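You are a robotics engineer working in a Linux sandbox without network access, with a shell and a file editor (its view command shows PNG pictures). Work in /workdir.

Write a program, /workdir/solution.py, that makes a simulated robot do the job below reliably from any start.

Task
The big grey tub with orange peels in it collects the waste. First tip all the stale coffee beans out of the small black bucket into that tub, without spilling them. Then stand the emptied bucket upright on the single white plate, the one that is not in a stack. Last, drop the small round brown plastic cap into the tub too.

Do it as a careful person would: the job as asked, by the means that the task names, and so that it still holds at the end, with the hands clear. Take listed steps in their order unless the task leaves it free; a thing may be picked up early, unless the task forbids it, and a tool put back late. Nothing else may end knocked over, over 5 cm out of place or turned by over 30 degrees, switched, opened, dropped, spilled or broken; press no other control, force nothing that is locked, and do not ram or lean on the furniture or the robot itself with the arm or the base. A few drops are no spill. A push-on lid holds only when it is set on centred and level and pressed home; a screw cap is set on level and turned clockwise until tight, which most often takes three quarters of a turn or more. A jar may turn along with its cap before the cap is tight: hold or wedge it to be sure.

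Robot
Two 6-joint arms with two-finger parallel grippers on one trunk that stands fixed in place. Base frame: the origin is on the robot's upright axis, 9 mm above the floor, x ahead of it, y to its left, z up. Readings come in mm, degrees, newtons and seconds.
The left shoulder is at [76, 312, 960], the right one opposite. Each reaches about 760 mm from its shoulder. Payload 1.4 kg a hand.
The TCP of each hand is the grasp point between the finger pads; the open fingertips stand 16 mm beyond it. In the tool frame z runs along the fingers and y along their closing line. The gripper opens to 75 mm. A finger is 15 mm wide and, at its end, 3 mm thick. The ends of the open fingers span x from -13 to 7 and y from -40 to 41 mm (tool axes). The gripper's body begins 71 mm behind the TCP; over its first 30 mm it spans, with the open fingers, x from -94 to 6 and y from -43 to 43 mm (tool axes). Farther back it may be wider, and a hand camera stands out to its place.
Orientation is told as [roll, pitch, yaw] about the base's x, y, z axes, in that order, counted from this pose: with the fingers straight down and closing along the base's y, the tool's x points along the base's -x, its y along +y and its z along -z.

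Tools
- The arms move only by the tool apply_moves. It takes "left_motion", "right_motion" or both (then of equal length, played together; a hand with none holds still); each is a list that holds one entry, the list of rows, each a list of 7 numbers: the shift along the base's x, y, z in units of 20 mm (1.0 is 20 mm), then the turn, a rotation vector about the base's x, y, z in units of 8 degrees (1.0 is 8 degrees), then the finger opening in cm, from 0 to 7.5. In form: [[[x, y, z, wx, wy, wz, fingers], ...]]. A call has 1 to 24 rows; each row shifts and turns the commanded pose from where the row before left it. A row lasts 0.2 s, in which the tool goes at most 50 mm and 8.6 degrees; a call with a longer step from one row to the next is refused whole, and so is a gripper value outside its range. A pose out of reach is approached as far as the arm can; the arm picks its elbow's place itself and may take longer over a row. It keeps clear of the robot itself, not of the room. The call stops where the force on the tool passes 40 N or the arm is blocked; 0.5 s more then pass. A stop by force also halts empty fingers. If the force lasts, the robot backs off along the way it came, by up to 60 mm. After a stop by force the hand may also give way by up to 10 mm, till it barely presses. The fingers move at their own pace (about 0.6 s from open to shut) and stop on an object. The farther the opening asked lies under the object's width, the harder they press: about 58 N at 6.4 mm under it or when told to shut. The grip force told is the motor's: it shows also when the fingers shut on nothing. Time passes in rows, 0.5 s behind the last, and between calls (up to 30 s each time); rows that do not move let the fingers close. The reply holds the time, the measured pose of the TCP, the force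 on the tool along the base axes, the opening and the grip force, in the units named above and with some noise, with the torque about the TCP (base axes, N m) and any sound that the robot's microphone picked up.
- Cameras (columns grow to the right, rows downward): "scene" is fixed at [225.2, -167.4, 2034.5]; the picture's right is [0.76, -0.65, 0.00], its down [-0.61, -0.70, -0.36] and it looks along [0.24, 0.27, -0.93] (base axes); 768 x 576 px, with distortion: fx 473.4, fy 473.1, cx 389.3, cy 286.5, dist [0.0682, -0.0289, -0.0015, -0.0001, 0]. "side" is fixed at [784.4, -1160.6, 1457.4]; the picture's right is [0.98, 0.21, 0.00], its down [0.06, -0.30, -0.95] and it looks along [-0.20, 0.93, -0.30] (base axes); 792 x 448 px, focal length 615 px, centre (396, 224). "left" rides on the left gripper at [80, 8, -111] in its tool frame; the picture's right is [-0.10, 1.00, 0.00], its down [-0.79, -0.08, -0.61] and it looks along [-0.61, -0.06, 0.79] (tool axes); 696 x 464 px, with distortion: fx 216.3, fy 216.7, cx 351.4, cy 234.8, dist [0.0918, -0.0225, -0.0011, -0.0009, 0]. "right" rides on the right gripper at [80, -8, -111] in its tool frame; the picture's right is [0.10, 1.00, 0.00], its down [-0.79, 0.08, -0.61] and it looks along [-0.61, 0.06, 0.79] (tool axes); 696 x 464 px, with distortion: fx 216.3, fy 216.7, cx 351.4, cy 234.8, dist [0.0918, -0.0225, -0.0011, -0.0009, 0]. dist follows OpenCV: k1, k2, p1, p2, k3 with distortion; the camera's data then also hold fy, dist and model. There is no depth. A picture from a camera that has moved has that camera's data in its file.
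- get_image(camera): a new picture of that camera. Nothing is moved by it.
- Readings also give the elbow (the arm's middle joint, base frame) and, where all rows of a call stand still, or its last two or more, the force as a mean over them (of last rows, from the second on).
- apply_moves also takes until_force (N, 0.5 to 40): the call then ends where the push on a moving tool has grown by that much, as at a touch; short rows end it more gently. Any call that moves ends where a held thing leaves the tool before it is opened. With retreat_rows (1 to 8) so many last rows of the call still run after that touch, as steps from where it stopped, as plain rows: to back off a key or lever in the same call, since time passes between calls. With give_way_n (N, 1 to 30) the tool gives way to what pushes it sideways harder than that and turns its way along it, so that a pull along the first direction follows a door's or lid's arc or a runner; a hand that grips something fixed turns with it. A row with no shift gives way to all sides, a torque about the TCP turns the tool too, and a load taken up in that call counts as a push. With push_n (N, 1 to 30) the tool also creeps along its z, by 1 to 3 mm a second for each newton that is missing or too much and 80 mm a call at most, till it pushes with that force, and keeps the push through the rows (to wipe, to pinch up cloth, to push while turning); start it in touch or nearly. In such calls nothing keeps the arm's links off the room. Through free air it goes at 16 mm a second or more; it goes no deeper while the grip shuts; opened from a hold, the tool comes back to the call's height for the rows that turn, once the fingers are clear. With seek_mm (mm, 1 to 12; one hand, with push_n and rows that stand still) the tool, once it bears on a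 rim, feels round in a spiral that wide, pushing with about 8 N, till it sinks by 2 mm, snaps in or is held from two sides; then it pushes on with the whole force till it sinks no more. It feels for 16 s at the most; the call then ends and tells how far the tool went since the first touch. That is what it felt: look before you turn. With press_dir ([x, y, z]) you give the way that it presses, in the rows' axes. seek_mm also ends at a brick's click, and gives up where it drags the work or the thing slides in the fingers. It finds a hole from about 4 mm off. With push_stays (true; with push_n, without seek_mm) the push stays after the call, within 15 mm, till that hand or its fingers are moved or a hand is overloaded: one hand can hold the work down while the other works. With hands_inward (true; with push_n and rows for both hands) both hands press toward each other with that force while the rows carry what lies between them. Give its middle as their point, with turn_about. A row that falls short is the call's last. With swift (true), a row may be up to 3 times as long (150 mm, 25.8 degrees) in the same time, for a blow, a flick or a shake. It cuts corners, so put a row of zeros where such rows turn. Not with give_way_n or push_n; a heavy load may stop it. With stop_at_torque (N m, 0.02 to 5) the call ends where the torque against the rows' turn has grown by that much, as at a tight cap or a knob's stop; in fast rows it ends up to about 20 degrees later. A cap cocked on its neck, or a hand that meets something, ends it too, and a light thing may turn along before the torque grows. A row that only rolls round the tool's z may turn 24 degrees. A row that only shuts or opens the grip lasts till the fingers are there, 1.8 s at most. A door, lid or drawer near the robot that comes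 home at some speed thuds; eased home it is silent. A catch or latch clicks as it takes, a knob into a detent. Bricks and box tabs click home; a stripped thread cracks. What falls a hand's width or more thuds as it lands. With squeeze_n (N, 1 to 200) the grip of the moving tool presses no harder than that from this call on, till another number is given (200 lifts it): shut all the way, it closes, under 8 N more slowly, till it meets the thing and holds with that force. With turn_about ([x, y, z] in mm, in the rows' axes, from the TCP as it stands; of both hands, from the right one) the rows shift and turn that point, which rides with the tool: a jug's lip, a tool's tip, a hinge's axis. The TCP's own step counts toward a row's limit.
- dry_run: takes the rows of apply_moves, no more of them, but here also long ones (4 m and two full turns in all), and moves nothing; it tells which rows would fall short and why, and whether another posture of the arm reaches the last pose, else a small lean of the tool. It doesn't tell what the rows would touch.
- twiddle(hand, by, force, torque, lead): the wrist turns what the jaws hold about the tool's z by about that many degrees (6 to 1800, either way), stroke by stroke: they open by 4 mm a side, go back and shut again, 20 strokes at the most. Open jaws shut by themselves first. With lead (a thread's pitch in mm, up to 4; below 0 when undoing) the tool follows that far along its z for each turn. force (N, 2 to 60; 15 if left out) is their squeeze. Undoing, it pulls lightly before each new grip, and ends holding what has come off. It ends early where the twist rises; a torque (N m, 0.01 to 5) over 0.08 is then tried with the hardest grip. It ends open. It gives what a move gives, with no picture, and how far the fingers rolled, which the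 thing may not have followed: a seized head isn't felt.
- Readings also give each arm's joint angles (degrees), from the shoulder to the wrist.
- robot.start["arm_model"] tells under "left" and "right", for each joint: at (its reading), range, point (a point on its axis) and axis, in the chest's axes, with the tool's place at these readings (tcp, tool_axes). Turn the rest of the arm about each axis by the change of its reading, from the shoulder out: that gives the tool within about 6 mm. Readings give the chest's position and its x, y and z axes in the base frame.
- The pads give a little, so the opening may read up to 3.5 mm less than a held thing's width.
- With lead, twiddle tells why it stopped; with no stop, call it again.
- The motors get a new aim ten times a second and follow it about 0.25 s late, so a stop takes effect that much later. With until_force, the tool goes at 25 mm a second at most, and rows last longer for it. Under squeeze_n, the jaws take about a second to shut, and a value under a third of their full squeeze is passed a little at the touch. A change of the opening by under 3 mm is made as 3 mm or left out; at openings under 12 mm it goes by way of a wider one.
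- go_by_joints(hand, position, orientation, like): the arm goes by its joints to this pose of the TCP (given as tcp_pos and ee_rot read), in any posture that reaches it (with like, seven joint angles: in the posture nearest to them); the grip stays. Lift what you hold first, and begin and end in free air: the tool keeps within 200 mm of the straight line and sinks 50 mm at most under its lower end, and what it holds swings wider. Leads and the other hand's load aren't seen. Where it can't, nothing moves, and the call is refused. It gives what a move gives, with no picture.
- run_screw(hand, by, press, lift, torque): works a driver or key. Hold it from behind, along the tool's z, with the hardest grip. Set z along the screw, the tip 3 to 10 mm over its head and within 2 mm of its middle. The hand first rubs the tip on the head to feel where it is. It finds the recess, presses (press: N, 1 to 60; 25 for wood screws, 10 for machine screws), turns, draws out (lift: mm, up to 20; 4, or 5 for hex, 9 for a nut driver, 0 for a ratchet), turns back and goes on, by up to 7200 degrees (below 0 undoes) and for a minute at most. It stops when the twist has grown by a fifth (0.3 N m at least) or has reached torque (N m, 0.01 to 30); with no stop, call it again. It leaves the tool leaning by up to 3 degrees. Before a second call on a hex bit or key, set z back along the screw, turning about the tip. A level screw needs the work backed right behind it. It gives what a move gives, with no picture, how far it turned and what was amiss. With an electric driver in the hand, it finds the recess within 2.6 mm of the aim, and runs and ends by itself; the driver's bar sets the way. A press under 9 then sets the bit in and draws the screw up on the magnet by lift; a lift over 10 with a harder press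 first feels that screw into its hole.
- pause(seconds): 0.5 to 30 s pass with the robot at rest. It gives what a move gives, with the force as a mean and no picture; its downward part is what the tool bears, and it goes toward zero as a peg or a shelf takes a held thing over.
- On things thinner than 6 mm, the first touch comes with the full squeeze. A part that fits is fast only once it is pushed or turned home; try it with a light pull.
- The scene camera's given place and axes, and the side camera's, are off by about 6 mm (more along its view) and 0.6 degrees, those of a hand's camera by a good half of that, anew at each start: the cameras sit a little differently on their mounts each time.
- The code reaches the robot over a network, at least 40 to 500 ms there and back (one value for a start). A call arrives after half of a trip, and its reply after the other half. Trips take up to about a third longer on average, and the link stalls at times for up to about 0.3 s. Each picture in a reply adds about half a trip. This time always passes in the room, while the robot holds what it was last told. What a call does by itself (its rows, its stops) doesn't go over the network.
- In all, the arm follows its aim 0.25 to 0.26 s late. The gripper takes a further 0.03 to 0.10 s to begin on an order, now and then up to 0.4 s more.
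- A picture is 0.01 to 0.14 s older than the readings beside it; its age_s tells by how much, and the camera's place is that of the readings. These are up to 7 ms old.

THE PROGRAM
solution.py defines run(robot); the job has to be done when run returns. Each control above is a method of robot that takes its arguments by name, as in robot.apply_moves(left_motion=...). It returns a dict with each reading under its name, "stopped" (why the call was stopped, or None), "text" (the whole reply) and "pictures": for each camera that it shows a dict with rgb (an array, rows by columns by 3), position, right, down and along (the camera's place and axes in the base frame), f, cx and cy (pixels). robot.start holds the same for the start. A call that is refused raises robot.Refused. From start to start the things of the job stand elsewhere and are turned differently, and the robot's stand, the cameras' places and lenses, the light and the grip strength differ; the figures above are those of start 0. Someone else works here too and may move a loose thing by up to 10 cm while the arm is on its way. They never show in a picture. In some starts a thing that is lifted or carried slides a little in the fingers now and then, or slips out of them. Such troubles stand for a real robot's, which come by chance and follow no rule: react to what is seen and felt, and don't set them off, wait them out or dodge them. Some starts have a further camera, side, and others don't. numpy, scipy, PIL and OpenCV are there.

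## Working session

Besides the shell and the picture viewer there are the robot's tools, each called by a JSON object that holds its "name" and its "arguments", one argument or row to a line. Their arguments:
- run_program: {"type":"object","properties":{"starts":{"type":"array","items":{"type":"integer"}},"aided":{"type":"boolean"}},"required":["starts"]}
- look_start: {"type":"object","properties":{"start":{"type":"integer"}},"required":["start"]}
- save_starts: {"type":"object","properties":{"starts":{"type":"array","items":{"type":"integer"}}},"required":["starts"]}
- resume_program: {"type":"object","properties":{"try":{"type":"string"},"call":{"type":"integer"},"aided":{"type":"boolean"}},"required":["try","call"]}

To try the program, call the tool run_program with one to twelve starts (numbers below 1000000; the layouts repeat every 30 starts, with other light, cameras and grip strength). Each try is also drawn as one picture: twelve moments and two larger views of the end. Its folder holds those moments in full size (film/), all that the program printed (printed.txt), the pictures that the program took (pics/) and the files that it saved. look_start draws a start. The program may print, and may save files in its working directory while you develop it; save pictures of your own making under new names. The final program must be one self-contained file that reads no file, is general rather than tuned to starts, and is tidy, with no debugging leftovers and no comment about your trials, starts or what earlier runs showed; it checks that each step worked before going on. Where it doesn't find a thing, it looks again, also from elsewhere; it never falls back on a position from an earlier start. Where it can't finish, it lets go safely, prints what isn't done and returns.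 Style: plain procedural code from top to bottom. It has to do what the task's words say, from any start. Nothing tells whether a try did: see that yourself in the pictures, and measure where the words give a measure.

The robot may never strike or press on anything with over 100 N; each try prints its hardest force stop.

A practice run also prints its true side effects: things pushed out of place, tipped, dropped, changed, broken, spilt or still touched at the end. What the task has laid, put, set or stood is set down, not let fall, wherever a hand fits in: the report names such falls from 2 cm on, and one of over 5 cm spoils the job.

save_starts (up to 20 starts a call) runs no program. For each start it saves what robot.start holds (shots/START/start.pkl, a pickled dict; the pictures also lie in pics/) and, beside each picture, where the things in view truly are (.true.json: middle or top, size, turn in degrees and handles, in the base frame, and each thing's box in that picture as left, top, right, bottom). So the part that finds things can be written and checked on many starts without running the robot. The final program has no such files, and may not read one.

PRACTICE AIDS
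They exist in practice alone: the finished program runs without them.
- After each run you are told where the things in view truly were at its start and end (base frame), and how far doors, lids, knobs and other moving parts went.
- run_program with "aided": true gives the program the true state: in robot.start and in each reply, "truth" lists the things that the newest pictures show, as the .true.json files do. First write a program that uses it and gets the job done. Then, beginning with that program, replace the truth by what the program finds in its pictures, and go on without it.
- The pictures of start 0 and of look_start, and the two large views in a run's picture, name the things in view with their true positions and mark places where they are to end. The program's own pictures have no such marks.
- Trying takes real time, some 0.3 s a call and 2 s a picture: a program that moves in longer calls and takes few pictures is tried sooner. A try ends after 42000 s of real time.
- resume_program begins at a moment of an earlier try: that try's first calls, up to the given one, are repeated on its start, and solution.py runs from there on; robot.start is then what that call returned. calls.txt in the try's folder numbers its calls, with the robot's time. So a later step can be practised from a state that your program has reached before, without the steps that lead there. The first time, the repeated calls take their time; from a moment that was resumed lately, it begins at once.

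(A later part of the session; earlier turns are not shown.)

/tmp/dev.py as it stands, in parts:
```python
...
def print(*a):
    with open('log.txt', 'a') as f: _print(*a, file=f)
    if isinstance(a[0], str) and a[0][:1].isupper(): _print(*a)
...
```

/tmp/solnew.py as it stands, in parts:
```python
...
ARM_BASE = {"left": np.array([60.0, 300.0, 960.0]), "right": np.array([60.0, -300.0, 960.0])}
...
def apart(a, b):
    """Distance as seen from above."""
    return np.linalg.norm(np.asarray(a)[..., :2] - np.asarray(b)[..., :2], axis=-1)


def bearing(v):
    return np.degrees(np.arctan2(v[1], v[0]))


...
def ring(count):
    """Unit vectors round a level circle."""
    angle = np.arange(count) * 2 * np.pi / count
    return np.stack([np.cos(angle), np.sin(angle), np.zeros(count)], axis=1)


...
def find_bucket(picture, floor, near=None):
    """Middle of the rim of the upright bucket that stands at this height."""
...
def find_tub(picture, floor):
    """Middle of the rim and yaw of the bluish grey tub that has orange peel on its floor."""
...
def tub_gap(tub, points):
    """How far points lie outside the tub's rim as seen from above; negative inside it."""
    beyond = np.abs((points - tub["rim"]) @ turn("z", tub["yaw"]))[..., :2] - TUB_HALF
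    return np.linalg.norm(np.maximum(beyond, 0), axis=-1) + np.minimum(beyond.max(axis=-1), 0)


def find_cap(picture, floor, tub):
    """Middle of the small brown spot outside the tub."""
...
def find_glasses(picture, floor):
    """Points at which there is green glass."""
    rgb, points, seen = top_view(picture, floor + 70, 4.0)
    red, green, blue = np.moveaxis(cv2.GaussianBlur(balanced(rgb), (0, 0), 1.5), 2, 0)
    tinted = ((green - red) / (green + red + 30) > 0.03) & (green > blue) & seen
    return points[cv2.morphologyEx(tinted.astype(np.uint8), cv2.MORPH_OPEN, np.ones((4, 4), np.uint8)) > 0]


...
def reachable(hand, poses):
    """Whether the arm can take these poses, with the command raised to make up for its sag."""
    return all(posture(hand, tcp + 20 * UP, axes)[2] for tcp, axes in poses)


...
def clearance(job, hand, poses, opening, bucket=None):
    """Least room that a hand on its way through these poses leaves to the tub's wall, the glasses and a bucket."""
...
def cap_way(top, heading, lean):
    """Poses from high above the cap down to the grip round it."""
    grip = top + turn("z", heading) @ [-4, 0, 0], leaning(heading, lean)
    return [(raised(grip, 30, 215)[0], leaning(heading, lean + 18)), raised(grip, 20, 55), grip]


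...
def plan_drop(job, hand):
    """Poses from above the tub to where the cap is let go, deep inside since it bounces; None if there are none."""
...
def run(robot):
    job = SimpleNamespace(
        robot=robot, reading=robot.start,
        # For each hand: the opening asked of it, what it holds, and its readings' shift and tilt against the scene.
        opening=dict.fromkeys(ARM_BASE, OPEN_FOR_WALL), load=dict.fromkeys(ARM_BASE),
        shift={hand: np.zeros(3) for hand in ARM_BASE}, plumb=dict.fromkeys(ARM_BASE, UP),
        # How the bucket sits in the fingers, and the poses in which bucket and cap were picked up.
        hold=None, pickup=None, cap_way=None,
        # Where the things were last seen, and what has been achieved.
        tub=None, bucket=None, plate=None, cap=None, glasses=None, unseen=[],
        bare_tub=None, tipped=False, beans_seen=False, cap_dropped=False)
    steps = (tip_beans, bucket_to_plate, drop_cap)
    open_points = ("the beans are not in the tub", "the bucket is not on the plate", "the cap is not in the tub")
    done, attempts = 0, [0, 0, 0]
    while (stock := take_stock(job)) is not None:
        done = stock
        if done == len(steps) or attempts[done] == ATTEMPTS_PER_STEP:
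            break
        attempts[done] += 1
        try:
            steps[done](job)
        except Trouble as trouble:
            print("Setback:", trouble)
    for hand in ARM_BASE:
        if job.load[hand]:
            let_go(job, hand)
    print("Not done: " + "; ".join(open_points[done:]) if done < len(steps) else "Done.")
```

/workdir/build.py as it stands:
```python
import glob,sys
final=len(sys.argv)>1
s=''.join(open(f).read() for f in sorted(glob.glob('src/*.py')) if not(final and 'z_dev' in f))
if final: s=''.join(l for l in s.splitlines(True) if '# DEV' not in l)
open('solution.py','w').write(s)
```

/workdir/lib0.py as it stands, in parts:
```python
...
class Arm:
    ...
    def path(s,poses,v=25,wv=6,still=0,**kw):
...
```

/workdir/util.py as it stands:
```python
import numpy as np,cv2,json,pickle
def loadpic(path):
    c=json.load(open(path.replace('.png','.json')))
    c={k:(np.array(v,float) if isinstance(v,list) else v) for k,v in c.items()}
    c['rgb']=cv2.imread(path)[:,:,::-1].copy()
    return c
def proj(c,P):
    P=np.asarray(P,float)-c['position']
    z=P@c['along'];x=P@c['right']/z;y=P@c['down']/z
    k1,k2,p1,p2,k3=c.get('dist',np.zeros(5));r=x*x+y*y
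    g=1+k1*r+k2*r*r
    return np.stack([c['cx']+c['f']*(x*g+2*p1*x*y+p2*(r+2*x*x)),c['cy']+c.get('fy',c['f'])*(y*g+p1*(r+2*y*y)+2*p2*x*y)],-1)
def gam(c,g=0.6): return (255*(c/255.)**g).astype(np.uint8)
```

{"name": "run_program", "arguments": {
  "starts": [431,443,444,445,446,447,448,461,452,458,469,466],
  "aided": false
}}

```text
start 431: the program ran to its end; ended at 241 s after 107 calls; force stops 0; side effects: none; picture: runs/028_start431/film.png
truly, at the start (base frame, mm): table bin middle [570.0, -25.0, 940.0], turned -96.0 degrees; bussing tub middle [611.0, 300.0, 961.0], turned 14.0 degrees; breakfast plate middle [491.0, -308.0, 893.0], turned -15.0 degrees; lid middle [414.0, -43.0, 890.0], turned 89.0 degrees; clean bench fourth drawer middle [516.0, -548.0, 748.0], slid to 0.0 (shut 0.0, open 350.0); squeezed orange peel middle [521.0, 267.0, 900.0], turned 14.0 degrees; water-spotted glass middle [672.0, -265.0, 925.0], turned 89.0 degrees; juice glass middle [674.0, -175.0, 925.0], turned 89.0 degrees; clean bench third drawer middle [528.0, 2.0, 748.0], slid to 0.0 (shut 0.0, open 350.0); glass polisher switch middle [642.0, -511.0, 940.0], turned to -11.0 degrees (shut -11.0, open 11.0); squeezed orange peel middle [606.0, 320.0, 900.0], turned 54.0 degrees; clean bench second drawer middle [539.0, 552.0, 748.0], slid to 0.0 (shut 0.0, open 350.0)
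truly, at the end (base frame, mm): table bin middle [495.0, -305.0, 949.0], turned -131.0 degrees; bussing tub middle [611.0, 300.0, 961.0], turned 14.0 degrees; breakfast plate middle [491.0, -308.0, 893.0], turned -15.0 degrees; lid middle [667.0, 253.0, 900.0], turned -55.0 degrees; squeezed orange peel middle [521.0, 267.0, 900.0], turned 14.0 degrees
truly, parts that move: clean bench fourth drawer slides from 0 (shut) to 350 (open) mm: 0 at the start, 0 to 0 on the way, 0 at the end; clean bench third drawer slides from 0 (shut) to 350 (open) mm: 0 at the start, 0 to 0 on the way, 0 at the end; glass polisher switch turns from -11 (shut) to 11 (open) degrees: -11 at the start, -11 to -11 on the way, -11 at the end; clean bench second drawer slides from 0 (shut) to 350 (open) mm: 0 at the start, 0 to 0 on the way, 0 at the end; polisher brush turns from 0 (shut) to 360 (open) degrees: 0 at the start, 0 to 0 on the way, 0 at the end
Done.

start 443: the program ran to its end; ended at 228 s after 110 calls; force stops 0; side effects: none; picture: runs/028_start443/film.png
truly, at the start (base frame, mm): table bin middle [605.0, 153.0, 933.0], turned 95.0 degrees; bussing tub middle [608.0, 445.0, 954.0], turned -175.0 degrees; breakfast plate middle [504.0, -145.0, 885.0], turned -54.0 degrees; lid middle [455.0, 140.0, 883.0], turned 95.0 degrees; squeezed orange peel middle [513.0, 446.0, 892.0], turned -95.0 degrees; clean bench fourth drawer middle [626.0, -484.0, 741.0], slid to 0.0 (shut 0.0, open 350.0); water-spotted glass middle [750.0, -186.0, 918.0], turned 95.0 degrees; glass polisher switch middle [747.0, -433.0, 933.0], turned to -11.0 degrees (shut -11.0, open 11.0); squeezed orange peel middle [610.0, 425.0, 892.0], turned -135.0 degrees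; juice glass middle [741.0, -96.0, 918.0], turned 95.0 degrees; clean bench third drawer middle [576.0, 63.0, 741.0], slid to 0.0 (shut 0.0, open 350.0); clean bench second drawer middle [526.0, 611.0, 741.0], slid to 0.0 (shut 0.0, open 350.0)
truly, at the end (base frame, mm): table bin middle [510.0, -142.0, 941.0], turned 61.0 degrees; bussing tub middle [608.0, 445.0, 954.0], turned -175.0 degrees; breakfast plate middle [504.0, -145.0, 885.0], turned -54.0 degrees; lid middle [685.0, 412.0, 891.0], turned -26.0 degrees; squeezed orange peel middle [513.0, 446.0, 892.0], turned -95.0 degrees
truly, parts that move: clean bench fourth drawer slides from 0 (shut) to 350 (open) mm: 0 at the start, 0 to 0 on the way, 0 at the end; glass polisher switch turns from -11 (shut) to 11 (open) degrees: -11 at the start, -11 to -11 on the way, -11 at the end; clean bench third drawer slides from 0 (shut) to 350 (open) mm: 0 at the start, 0 to 0 on the way, 0 at the end; clean bench second drawer slides from 0 (shut) to 350 (open) mm: 0 at the start, 0 to 0 on the way, 0 at the end; polisher brush turns from 0 (shut) to 360 (open) degrees: 0 at the start, 0 to 0 on the way, 0 at the end
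Done.

start 444: the program ran to its end; ended at 217 s after 123 calls; force stops 0; side effects: none; picture: runs/028_start444/film.png
truly, at the start (base frame, mm): table bin middle [598.0, -71.0, 932.0], turned 60.0 degrees; bussing tub middle [612.0, 245.0, 953.0], turned -2.0 degrees; breakfast plate middle [457.0, -314.0, 885.0], turned -134.0 degrees; lid middle [463.0, -46.0, 882.0], turned 84.0 degrees; water-spotted glass middle [665.0, -327.0, 917.0], turned 84.0 degrees; clean bench third drawer middle [542.0, -49.0, 740.0], slid to 0.0 (shut 0.0, open 350.0); juice glass middle [674.0, -237.0, 917.0], turned 84.0 degrees; squeezed orange peel middle [517.0, 239.0, 892.0], turned -2.0 degrees; clean bench fourth drawer middle [487.0, -596.0, 740.0], slid to 0.0 (shut 0.0, open 350.0); glass polisher switch middle [616.0, -569.0, 932.0], turned to -11.0 degrees (shut -11.0, open 11.0); squeezed orange peel middle [613.0, 265.0, 892.0], turned 38.0 degrees
truly, at the end (base frame, mm): table bin middle [463.0, -310.0, 940.0], turned 26.0 degrees; bussing tub middle [612.0, 245.0, 953.0], turned -2.0 degrees; breakfast plate middle [457.0, -314.0, 885.0], turned -134.0 degrees; lid middle [611.0, 202.0, 901.0], turned 90.0 degrees; glass polisher switch middle [616.0, -569.0, 932.0], turned to -11.0 degrees (shut -11.0, open 11.0)
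truly, parts that move: clean bench third drawer slides from 0 (shut) to 350 (open) mm: 0 at the start, 0 to 0 on the way, 0 at the end; clean bench fourth drawer slides from 0 (shut) to 350 (open) mm: 0 at the start, 0 to 0 on the way, 0 at the end; glass polisher switch turns from -11 (shut) to 11 (open) degrees: -11 at the start, -11 to -11 on the way, -11 at the end; eighth double wall unit light button slides from 0 (shut) to 2 (open) mm: -0 at the start, -0 to -0 on the way, -0 at the end; polisher brush turns from 0 (shut) to 360 (open) degrees: 0 at the start, 0 to 0 on the way, 0 at the end
Done.

start 445: the program ran to its end; ended at 210 s after 109 calls; force stops 0; side effects: none; picture: runs/028_start445/film.png
truly, at the start (base frame, mm): table bin middle [663.0, 12.0, 935.0], turned -86.0 degrees; bussing tub middle [584.0, 342.0, 956.0], turned -170.0 degrees; breakfast plate middle [498.0, -260.0, 888.0], turned 61.0 degrees; lid middle [505.0, 22.0, 885.0], turned 91.0 degrees; squeezed orange peel middle [489.0, 335.0, 895.0], turned -90.0 degrees; clean bench fourth drawer middle [595.0, -522.0, 743.0], slid to 0.0 (shut 0.0, open 350.0); squeezed orange peel middle [588.0, 323.0, 895.0], turned -130.0 degrees; water-spotted glass middle [740.0, -233.0, 920.0], turned 91.0 degrees
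truly, at the end (base frame, mm): table bin middle [495.0, -255.0, 943.0], turned -122.0 degrees; bussing tub middle [584.0, 342.0, 956.0], turned -170.0 degrees; breakfast plate middle [498.0, -260.0, 888.0], turned 61.0 degrees; lid middle [606.0, 350.0, 910.0], turned 104.0 degrees; squeezed orange peel middle [489.0, 335.0, 895.0], turned -90.0 degrees
truly, parts that move: clean bench fourth drawer slides from 0 (shut) to 350 (open) mm: 0 at the start, 0 to 0 on the way, 0 at the end; clean bench third drawer slides from 0 (shut) to 350 (open) mm: 0 at the start, 0 to 0 on the way, 0 at the end; glass polisher switch turns from -11 (shut) to 11 (open) degrees: -11 at the start, -11 to -11 on the way, -11 at the end; eighth double wall unit light button slides from 0 (shut) to 2 (open) mm: -0 at the start, -0 to -0 on the way, -0 at the end; polisher brush turns from 0 (shut) to 360 (open) degrees: 0 at the start, 0 to 0 on the way, 0 at the end; clean bench second drawer slides from 0 (shut) to 350 (open) mm: 0 at the start, 0 to 0 on the way, 0 at the end
Done.

start 446: the program ran to its end; ended at 196 s after 115 calls; force stops 0; side effects: none; picture: runs/028_start446/film.png
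truly, at the start (base frame, mm): table bin middle [593.0, -22.0, 937.0], turned -1.0 degrees; bussing tub middle [662.0, 249.0, 958.0], turned -179.0 degrees; breakfast plate middle [441.0, -240.0, 890.0], turned 89.0 degrees; lid middle [486.0, -43.0, 887.0], turned 91.0 degrees; clean bench third drawer middle [562.0, -37.0, 745.0], slid to 0.0 (shut 0.0, open 350.0); water-spotted glass middle [715.0, -300.0, 922.0], turned 91.0 degrees; squeezed orange peel middle [567.0, 258.0, 897.0], turned -99.0 degrees; clean bench fourth drawer middle [568.0, -587.0, 745.0], slid to 0.0 (shut 0.0, open 350.0); juice glass middle [714.0, -210.0, 922.0], turned 91.0 degrees; clean bench second drawer middle [555.0, 513.0, 745.0], slid to 0.0 (shut 0.0, open 350.0)
truly, at the end (base frame, mm): table bin middle [444.0, -236.0, 946.0], turned -29.0 degrees; bussing tub middle [662.0, 249.0, 958.0], turned -179.0 degrees; breakfast plate middle [441.0, -240.0, 890.0], turned 89.0 degrees; lid middle [672.0, 259.0, 916.0], turned 116.0 degrees
truly, parts that move: clean bench third drawer slides from 0 (shut) to 350 (open) mm: 0 at the start, 0 to 0 on the way, 0 at the end; clean bench fourth drawer slides from 0 (shut) to 350 (open) mm: 0 at the start, 0 to 0 on the way, 0 at the end; clean bench second drawer slides from 0 (shut) to 350 (open) mm: 0 at the start, 0 to 0 on the way, 0 at the end; eighth double wall unit light button slides from 0 (shut) to 2 (open) mm: -0 at the start, -0 to -0 on the way, -0 at the end; glass polisher switch turns from -11 (shut) to 11 (open) degrees: -11 at the start, -11 to -11 on the way, -11 at the end
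Done.

start 447: the program ran to its end; ended at 228 s after 114 calls; force stops 0; side effects: none; picture: runs/028_start447/film.png
truly, at the start (base frame, mm): table bin middle [529.0, -106.0, 947.0], turned -97.0 degrees; bussing tub middle [582.0, 256.0, 968.0], turned 0.0 degrees; breakfast plate middle [465.0, -394.0, 900.0], turned 18.0 degrees; lid middle [411.0, -101.0, 897.0], turned 85.0 degrees; squeezed orange peel middle [487.0, 245.0, 907.0], turned 0.0 degrees; squeezed orange peel middle [582.0, 276.0, 907.0], turned 40.0 degrees; clean bench fourth drawer middle [476.0, -606.0, 755.0], slid to 0.0 (shut 0.0, open 350.0); glass polisher switch middle [604.0, -578.0, 947.0], turned to -11.0 degrees (shut -11.0, open 11.0); squeezed orange peel middle [677.0, 246.0, 907.0], turned 80.0 degrees; clean bench second drawer middle [581.0, 489.0, 755.0], slid to 0.0 (shut 0.0, open 350.0)
truly, at the end (base frame, mm): table bin middle [466.0, -391.0, 956.0], turned -137.0 degrees; bussing tub middle [582.0, 256.0, 968.0], turned 0.0 degrees; breakfast plate middle [465.0, -394.0, 900.0], turned 18.0 degrees; lid middle [595.0, 237.0, 914.0], turned 129.0 degrees; squeezed orange peel middle [487.0, 245.0, 907.0], turned 0.0 degrees; glass polisher switch middle [604.0, -578.0, 947.0], turned to -11.0 degrees (shut -11.0, open 11.0)
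truly, parts that move: clean bench fourth drawer slides from 0 (shut) to 350 (open) mm: 0 at the start, 0 to 0 on the way, 0 at the end; glass polisher switch turns from -11 (shut) to 11 (open) degrees: -11 at the start, -11 to -11 on the way, -11 at the end; clean bench second drawer slides from 0 (shut) to 350 (open) mm: 0 at the start, 0 to 0 on the way, 0 at the end; clean bench third drawer slides from 0 (shut) to 350 (open) mm: 0 at the start, 0 to 0 on the way, 0 at the end; polisher brush turns from 0 (shut) to 360 (open) degrees: 0 at the start, 0 to 0 on the way, 0 at the end
Done.

start 448: the program ran to its end; ended at 286 s after 136 calls; force stops 0; side effects: none; picture: runs/028_start448/film.png
truly, at the start (base frame, mm): table bin middle [684.0, -48.0, 948.0], turned -77.0 degrees; bussing tub middle [726.0, 333.0, 969.0], turned -10.0 degrees; breakfast plate middle [536.0, -315.0, 900.0], turned 77.0 degrees; lid middle [527.0, 25.0, 898.0], turned 83.0 degrees; squeezed orange peel middle [630.0, 339.0, 907.0], turned -10.0 degrees; clean bench fourth drawer middle [570.0, -575.0, 756.0], slid to 0.0 (shut 0.0, open 350.0); squeezed orange peel middle [729.0, 352.0, 907.0], turned 30.0 degrees; clean bench third drawer middle [634.0, -29.0, 756.0], slid to 0.0 (shut 0.0, open 350.0); water-spotted glass middle [752.0, -309.0, 933.0], turned 83.0 degrees
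truly, at the end (base frame, mm): table bin middle [538.0, -306.0, 956.0], turned -87.0 degrees; bussing tub middle [726.0, 333.0, 969.0], turned -10.0 degrees; breakfast plate middle [536.0, -315.0, 900.0], turned 77.0 degrees; lid middle [768.0, 309.0, 911.0], turned 103.0 degrees
truly, parts that move: clean bench fourth drawer slides from 0 (shut) to 350 (open) mm: 0 at the start, 0 to 0 on the way, 0 at the end; clean bench third drawer slides from 0 (shut) to 350 (open) mm: 0 at the start, 0 to 0 on the way, 0 at the end; glass polisher switch turns from -11 (shut) to 11 (open) degrees: -11 at the start, -11 to -11 on the way, -11 at the end; polisher brush turns from 0 (shut) to 360 (open) degrees: 0 at the start, 0 to 0 on the way, 0 at the end; clean bench second drawer slides from 0 (shut) to 350 (open) mm: 0 at the start, 0 to 0 on the way, 0 at the end
Done.

start 461: the program ran to its end; ended at 261 s after 143 calls; force stops 0; side effects: none; picture: runs/028_start461/film.png
truly, at the start (base frame, mm): table bin middle [570.0, -25.0, 940.0], turned -96.0 degrees; bussing tub middle [611.0, 300.0, 961.0], turned 14.0 degrees; breakfast plate middle [491.0, -308.0, 893.0], turned -15.0 degrees; lid middle [414.0, -43.0, 890.0], turned 89.0 degrees; clean bench fourth drawer middle [516.0, -548.0, 749.0], slid to 0.0 (shut 0.0, open 350.0); squeezed orange peel middle [521.0, 267.0, 900.0], turned 14.0 degrees; water-spotted glass middle [672.0, -265.0, 926.0], turned 89.0 degrees; juice glass middle [674.0, -175.0, 926.0], turned 89.0 degrees; clean bench third drawer middle [528.0, 2.0, 749.0], slid to 0.0 (shut 0.0, open 350.0); glass polisher switch middle [642.0, -511.0, 940.0], turned to -11.0 degrees (shut -11.0, open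 11.0); squeezed orange peel middle [606.0, 320.0, 900.0], turned 54.0 degrees; clean bench second drawer middle [539.0, 552.0, 749.0], slid to 0.0 (shut 0.0, open 350.0)
truly, at the end (base frame, mm): table bin middle [493.0, -309.0, 949.0], turned -101.0 degrees; bussing tub middle [611.0, 300.0, 961.0], turned 14.0 degrees; breakfast plate middle [491.0, -308.0, 893.0], turned -15.0 degrees; lid middle [657.0, 245.0, 901.0], turned -53.0 degrees
truly, parts that move: clean bench fourth drawer slides from 0 (shut) to 350 (open) mm: 0 at the start, 0 to 0 on the way, 0 at the end; clean bench third drawer slides from 0 (shut) to 350 (open) mm: 0 at the start, 0 to 0 on the way, 0 at the end; glass polisher switch turns from -11 (shut) to 11 (open) degrees: -11 at the start, -11 to -11 on the way, -11 at the end; clean bench second drawer slides from 0 (shut) to 350 (open) mm: 0 at the start, 0 to 0 on the way, 0 at the end; polisher brush turns from 0 (shut) to 360 (open) degrees: 0 at the start, 0 to 0 on the way, 0 at the end
Setback: the bucket is no longer where it was
Setback: stopped in row 4 (right hand): the held thing left the tool; the commanded pose is now the measured one
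Done.

start 452: the program ran to its end; ended at 283 s after 149 calls; force stops 0; side effects: none; picture: runs/028_start452/film.png
truly, at the start (base frame, mm): table bin middle [620.0, -84.0, 942.0], turned -86.0 degrees; bussing tub middle [692.0, 204.0, 963.0], turned 176.0 degrees; breakfast plate middle [474.0, -354.0, 894.0], turned 172.0 degrees; lid middle [490.0, -71.0, 892.0], turned 86.0 degrees; squeezed orange peel middle [598.0, 221.0, 901.0], turned -104.0 degrees; clean bench third drawer middle [551.0, -71.0, 750.0], slid to 0.0 (shut 0.0, open 350.0); clean bench second drawer middle [593.0, 477.0, 750.0], slid to 0.0 (shut 0.0, open 350.0); water-spotted glass middle [680.0, -346.0, 927.0], turned 86.0 degrees; juice glass middle [687.0, -256.0, 927.0], turned 86.0 degrees; clean bench fourth drawer middle [509.0, -619.0, 750.0], slid to 0.0 (shut 0.0, open 350.0); squeezed orange peel middle [690.0, 184.0, 901.0], turned -144.0 degrees; glass polisher switch middle [636.0, -589.0, 942.0], turned to -11.0 degrees (shut -11.0, open 11.0)
truly, at the end (base frame, mm): table bin middle [477.0, -353.0, 950.0], turned -133.0 degrees; bussing tub middle [692.0, 204.0, 963.0], turned 176.0 degrees; breakfast plate middle [474.0, -354.0, 894.0], turned 172.0 degrees; lid middle [758.0, 216.0, 913.0], turned 38.0 degrees
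truly, parts that move: clean bench third drawer slides from 0 (shut) to 350 (open) mm: 0 at the start, 0 to 0 on the way, 0 at the end; clean bench second drawer slides from 0 (shut) to 350 (open) mm: 0 at the start, 0 to 0 on the way, 0 at the end; clean bench fourth drawer slides from 0 (shut) to 350 (open) mm: 0 at the start, 0 to 0 on the way, 0 at the end; glass polisher switch turns from -11 (shut) to 11 (open) degrees: -11 at the start, -11 to -11 on the way, -11 at the end; eighth double wall unit light button slides from 0 (shut) to 2 (open) mm: -0 at the start, -0 to -0 on the way, -0 at the end; polisher brush turns from 0 (shut) to 360 (open) degrees: 0 at the start, 0 to 0 on the way, 0 at the end
Setback: the left hand does not see the cap where it should be
Done.

start 458: the program ran to its end; ended at 244 s after 123 calls; force stops 0; side effects: none; picture: runs/028_start458/film.png
truly, at the start (base frame, mm): table bin middle [616.0, -82.0, 931.0], turned 100.0 degrees; bussing tub middle [679.0, 252.0, 952.0], turned 177.0 degrees; breakfast plate middle [576.0, -358.0, 884.0], turned 81.0 degrees; lid middle [490.0, -103.0, 881.0], turned 89.0 degrees; squeezed orange peel middle [585.0, 268.0, 891.0], turned -103.0 degrees; squeezed orange peel middle [678.0, 232.0, 891.0], turned -143.0 degrees; clean bench third drawer middle [603.0, -69.0, 739.0], slid to 0.0 (shut 0.0, open 350.0); clean bench second drawer middle [613.0, 480.0, 739.0], slid to 0.0 (shut 0.0, open 350.0); water-spotted glass middle [749.0, -336.0, 916.0], turned 89.0 degrees; juice glass middle [750.0, -246.0, 916.0], turned 89.0 degrees
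truly, at the end (base frame, mm): table bin middle [577.0, -359.0, 940.0], turned 47.0 degrees; bussing tub middle [679.0, 252.0, 952.0], turned 177.0 degrees; breakfast plate middle [576.0, -358.0, 884.0], turned 81.0 degrees; lid middle [715.0, 155.0, 888.0], turned 115.0 degrees
truly, parts that move: clean bench third drawer slides from 0 (shut) to 350 (open) mm: 0 at the start, 0 to 0 on the way, 0 at the end; clean bench second drawer slides from 0 (shut) to 350 (open) mm: 0 at the start, 0 to 0 on the way, 0 at the end; glass polisher switch turns from -11 (shut) to 11 (open) degrees: -11 at the start, -11 to -11 on the way, -11 at the end; polisher brush turns from 0 (shut) to 360 (open) degrees: 0 at the start, 0 to 0 on the way, 0 at the end
Setback: the bucket is no longer where it was
Done.

start 469: the program ran to its end; ended at 285 s after 154 calls; force stops 0; side effects: none; picture: runs/028_start469/film.png
truly, at the start (base frame, mm): table bin middle [606.0, -117.0, 942.0], turned 86.0 degrees; bussing tub middle [585.0, 201.0, 963.0], turned 169.0 degrees; breakfast plate middle [464.0, -344.0, 895.0], turned -108.0 degrees; lid middle [456.0, -106.0, 892.0], turned 86.0 degrees; clean bench third drawer middle [530.0, -106.0, 751.0], slid to 0.0 (shut 0.0, open 350.0); squeezed orange peel middle [493.0, 230.0, 902.0], turned -111.0 degrees; juice glass middle [667.0, -291.0, 927.0], turned 86.0 degrees; water-spotted glass middle [661.0, -381.0, 927.0], turned 86.0 degrees; clean bench second drawer middle [570.0, 442.0, 751.0], slid to 0.0 (shut 0.0, open 350.0)
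truly, at the end (base frame, mm): table bin middle [461.0, -343.0, 951.0], turned 0.0 degrees; bussing tub middle [585.0, 201.0, 963.0], turned 169.0 degrees; breakfast plate middle [464.0, -344.0, 895.0], turned -108.0 degrees; lid middle [632.0, 239.0, 905.0], turned 76.0 degrees
truly, parts that move: clean bench third drawer slides from 0 (shut) to 350 (open) mm: 0 at the start, 0 to 0 on the way, 0 at the end; clean bench second drawer slides from 0 (shut) to 350 (open) mm: 0 at the start, 0 to 0 on the way, 0 at the end; glass polisher switch turns from -11 (shut) to 11 (open) degrees: -11 at the start, -11 to -11 on the way, -11 at the end; clean bench fourth drawer slides from 0 (shut) to 350 (open) mm: 0 at the start, 0 to 0 on the way, 0 at the end; polisher brush turns from 0 (shut) to 360 (open) degrees: 0 at the start, 0 to 0 on the way, 0 at the end
Setback: stopped in row 1 (right hand): the held thing left the tool; the commanded pose is now the measured one
Setback: stopped in row 5 (left hand): the held thing left the tool; the commanded pose is now the measured one
Done.

start 466: the program ran to its end; ended at 194 s after 108 calls; force stops 0; side effects: none; picture: runs/028_start466/film.png
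truly, at the start (base frame, mm): table bin middle [597.0, -22.0, 948.0], turned 93.0 degrees; bussing tub middle [603.0, 283.0, 969.0], turned 1.0 degrees; breakfast plate middle [495.0, -239.0, 901.0], turned 93.0 degrees; lid middle [442.0, -12.0, 898.0], turned 85.0 degrees; squeezed orange peel middle [509.0, 272.0, 908.0], turned 1.0 degrees; water-spotted glass middle [679.0, -323.0, 933.0], turned 85.0 degrees; clean bench third drawer middle [552.0, -48.0, 756.0], slid to 0.0 (shut 0.0, open 350.0); clean bench fourth drawer middle [506.0, -596.0, 756.0], slid to 0.0 (shut 0.0, open 350.0); juice glass middle [687.0, -234.0, 933.0], turned 85.0 degrees; squeezed orange peel middle [603.0, 303.0, 908.0], turned 41.0 degrees; glass polisher switch middle [634.0, -566.0, 948.0], turned to -11.0 degrees (shut -11.0, open 11.0)
truly, at the end (base frame, mm): table bin middle [502.0, -229.0, 957.0], turned 62.0 degrees; bussing tub middle [603.0, 283.0, 969.0], turned 1.0 degrees; breakfast plate middle [495.0, -239.0, 901.0], turned 93.0 degrees; lid middle [637.0, 209.0, 907.0], turned -83.0 degrees; squeezed orange peel middle [509.0, 272.0, 908.0], turned 1.0 degrees
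truly, parts that move: clean bench third drawer slides from 0 (shut) to 350 (open) mm: 0 at the start, 0 to 0 on the way, 0 at the end; clean bench fourth drawer slides from 0 (shut) to 350 (open) mm: 0 at the start, 0 to 0 on the way, 0 at the end; glass polisher switch turns from -11 (shut) to 11 (open) degrees: -11 at the start, -11 to -11 on the way, -11 at the end; polisher brush turns from 0 (shut) to 360 (open) degrees: 0 at the start, 0 to 0 on the way, 0 at the end
Done.
```

```bash
cd /workdir && python3 - <<'E'
from util import *
import glob,sys
sys.path.insert(0,'/tmp')
from solnew import *
for r in ('452','469'):
    last=None
    for f in sorted(glob.glob(f'runs/028_start{r}/pics/*_scene.png'))[1:]:
        p=loadpic(f)
        if last is None: last=find_tub(p,880.)
        b,c=find_bucket(p,880.),find_cap(p,880.,last)
        print(r,f[-13:-10],None if b is None else b[:2],None if c is None else c[:2],end=' | ')
    print()
E
python3 build.py && sed -i 's/bare_tub=None, tipped=False/bare_tub=0, tipped=True/' solution.py && grep -c "bare_tub=0" solution.py
```

```text
452 007 [614. -96.] [484. -84.] | 452 018 None [482. -82.] | 452 039 [570. -92.] [484. -84.] | 452 057 [570. -92.] None | 452 066 None [484. -84.] | 452 083 None [484. -84.] | 452 099 [568. -84.] [484. -84.] | 452 112 None None | 452 120 [ 466. -356.] [484. -84.] | 452 133 [ 470. -366.] [484. -84.] | 452 144 [ 470. -366.] [484. -84.] | 452 165 [ 470. -366.] [492. -18.] | 452 178 [ 470. -366.] None | 
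469 005 [ 616. -122.] [ 462. -110.] | 469 020 [ 614. -124.] [ 464. -110.] | 469 031 [ 554. -114.] [ 464. -110.] | 469 050 None None | 469 061 [ 500. -186.] [ 462. -110.] | 469 075 None [ 468. -106.] | 469 083 None [ 468. -110.] | 469 100 [752. 198.] [ 462. -110.] | 469 118 [ 500. -198.] [ 464. -110.] | 469 131 [ 500. -198.] [ 462. -110.] | 469 139 [ 478. -370.] [ 462. -110.] | 469 152 [ 466. -354.] [ 464. -110.] | 469 170 [ 466. -354.] None | 469 182 [ 466. -354.] None | 
1
```

{"name": "resume_program", "arguments": {
  "try": "026_start431",
  "call": 54,
  "aided": true
}}

```text
start 431: the program ran to its end; ended at 289 s after 71 calls; force stops 0; side effects: none; picture: runs/029_start431/film.png
truly, at the start (base frame, mm): table bin middle [570.0, -25.0, 940.0], turned -96.0 degrees; bussing tub middle [611.0, 300.0, 961.0], turned 14.0 degrees; breakfast plate middle [491.0, -308.0, 893.0], turned -15.0 degrees; lid middle [414.0, -43.0, 890.0], turned 89.0 degrees; clean bench fourth drawer middle [516.0, -548.0, 748.0], slid to 0.0 (shut 0.0, open 350.0); squeezed orange peel middle [521.0, 267.0, 900.0], turned 14.0 degrees; water-spotted glass middle [672.0, -265.0, 925.0], turned 89.0 degrees; juice glass middle [674.0, -175.0, 925.0], turned 89.0 degrees; clean bench third drawer middle [528.0, 2.0, 748.0], slid to 0.0 (shut 0.0, open 350.0); glass polisher switch middle [642.0, -511.0, 940.0], turned to -11.0 degrees (shut -11.0, open 11.0); squeezed orange peel middle [606.0, 320.0, 900.0], turned 54.0 degrees; clean bench second drawer middle [539.0, 552.0, 748.0], slid to 0.0 (shut 0.0, open 350.0)
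truly, at the end (base frame, mm): table bin middle [497.0, -304.0, 949.0], turned -131.0 degrees; bussing tub middle [611.0, 300.0, 961.0], turned 14.0 degrees; breakfast plate middle [491.0, -308.0, 893.0], turned -15.0 degrees; lid middle [648.0, 230.0, 901.0], turned -72.0 degrees
truly, parts that move: clean bench fourth drawer slides from 0 (shut) to 350 (open) mm: 0 at the start, 0 to 0 on the way, 0 at the end; clean bench third drawer slides from 0 (shut) to 350 (open) mm: 0 at the start, 0 to 0 on the way, 0 at the end; glass polisher switch turns from -11 (shut) to 11 (open) degrees: -11 at the start, -11 to -11 on the way, -11 at the end; clean bench second drawer slides from 0 (shut) to 350 (open) mm: 0 at the start, 0 to 0 on the way, 0 at the end; polisher brush turns from 0 (shut) to 360 (open) degrees: 0 at the start, 0 to 0 on the way, 0 at the end
Done.
```

```bash
cd /workdir && cp solution_v28.py solution.py && cat > t_capfar.py <<'E'
import json,glob,pickle,sys
sys.path.insert(0,'/tmp')
from solnew import *
from multiprocessing import Pool
def one(s):
    T={t['name']:t for f in glob.glob(f'shots/{s}/pics/*.true.json') for t in json.load(open(f))['things']}
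    d=pickle.load(open(f'shots/{s}/start.pkl','rb'));sh=np.array([4,0,6.])
    P=lambda n,h:np.array([*T[n]['centre'][:2],880.+h])
    job=SimpleNamespace(shift={h:sh for h in ARM_BASE},tub=dict(rim=P('bussing tub',160),yaw=T['bussing tub']['yaw']),bucket=P('breakfast plate',126),glasses=find_glasses(d['pictures']['scene'],880.))
    drop={h:plan_drop(job,h) is not None for h in ARM_BASE};out=[]
    for v in ring(8)*90:
        c=P('lid',18)+v
        if tub_gap(job.tub,c)<20 or apart(c,job.bucket)<120: continue
        res={}
        for h in ARM_BASE:
            b=[-99,-99]
            for lean,sw in product(range(20,51,10),(0,15,30,45,-15,-30,-45,60,75,90,-60)):
                top=c+sh;way=cap_way(top,bearing(top-ARM_BASE[h])+sw,lean)
                if reachable(h,way):
                    k=int(clearance(job,h,way,68.,job.bucket));b[1]=max(b[1],k)
                    if abs(sw)<=45:b[0]=max(b[0],k)
                    if b[0]>10:break
            res[h]=b
            if b[0]>0 and drop[h]: break
        out.append((s,c[:2].astype(int).tolist(),int(tub_gap(job.tub,c)),int(apart(c,job.bucket)),list(res.values()),drop['right'],any(b[0]>0 and drop[h] for h,b in res.items())))
    return out
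if __name__=='__main__':
    R=sum(Pool(2).map(one,list(range(0,30,1))),[])
    F=[r for r in R if not r[-1]];print(len(R),len(F))
    for r in F: print(*r[:-1])
E
time OMP_NUM_THREADS=1 OPENBLAS_NUM_THREADS=1 python3 t_capfar.py
```

```text
229 26
0 [499, 116] 46 353 [[-7, -7], [11, 11]] False
0 [436, 143] 21 387 [[-31, -31], [0, 0]] False
1 [554, 134] 40 268 [[-14, -14], [-8, -8]] False
1 [427, 134] 27 296 [[-29, -29], [12, 12]] False
3 [534, 122] 50 304 [[-4, -4], [10, 10]] False
5 [520, 95] 24 386 [[-26, -26], [3, 3]] False
6 [527, 90] 48 323 [[-6, -6], [19, 19]] False
6 [464, 117] 20 353 [[-31, -31], [-3, -3]] False
8 [553, -166] 244 192 [[-99, -99], [60, 60]] False
13 [536, 91] 48 317 [[-6, -6], [18, 18]] False
15 [532, 85] 44 385 [[-9, -9], [17, 17]] False
15 [469, 112] 20 418 [[-30, -30], [-2, -2]] False
17 [536, 117] 43 359 [[-8, -8], [8, 8]] False
17 [473, 144] 20 386 [[-30, -30], [0, 0]] False
18 [502, 21] 22 348 [[-30, -30], [0, 0]] True
19 [572, -123] 197 183 [[-99, -99], [30, 30]] False
21 [486, 118] 44 339 [[-9, -9], [21, 21]] False
21 [423, 145] 20 370 [[-30, -30], [1, 1]] False
22 [605, 50] 39 266 [[-17, -17], [1, 1]] False
22 [542, 77] 21 288 [[-31, -31], [-2, -2]] False
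23 [518, 203] 52 348 [[0, 0], [-99, -99]] False
23 [455, 230] 20 378 [[-30, -30], [-21, -21]] False
24 [536, 116] 51 338 [[-1, -1], [14, 14]] False
24 [473, 143] 27 358 [[-25, -25], [5, 5]] False
24 [409, 116] 55 336 [[0, 0], [21, 21]] False
25 [505, 112] 32 372 [[-24, -24], [0, 0]] True
real	0m18.379s
user	0m30.153s
sys	0m0.339s
```

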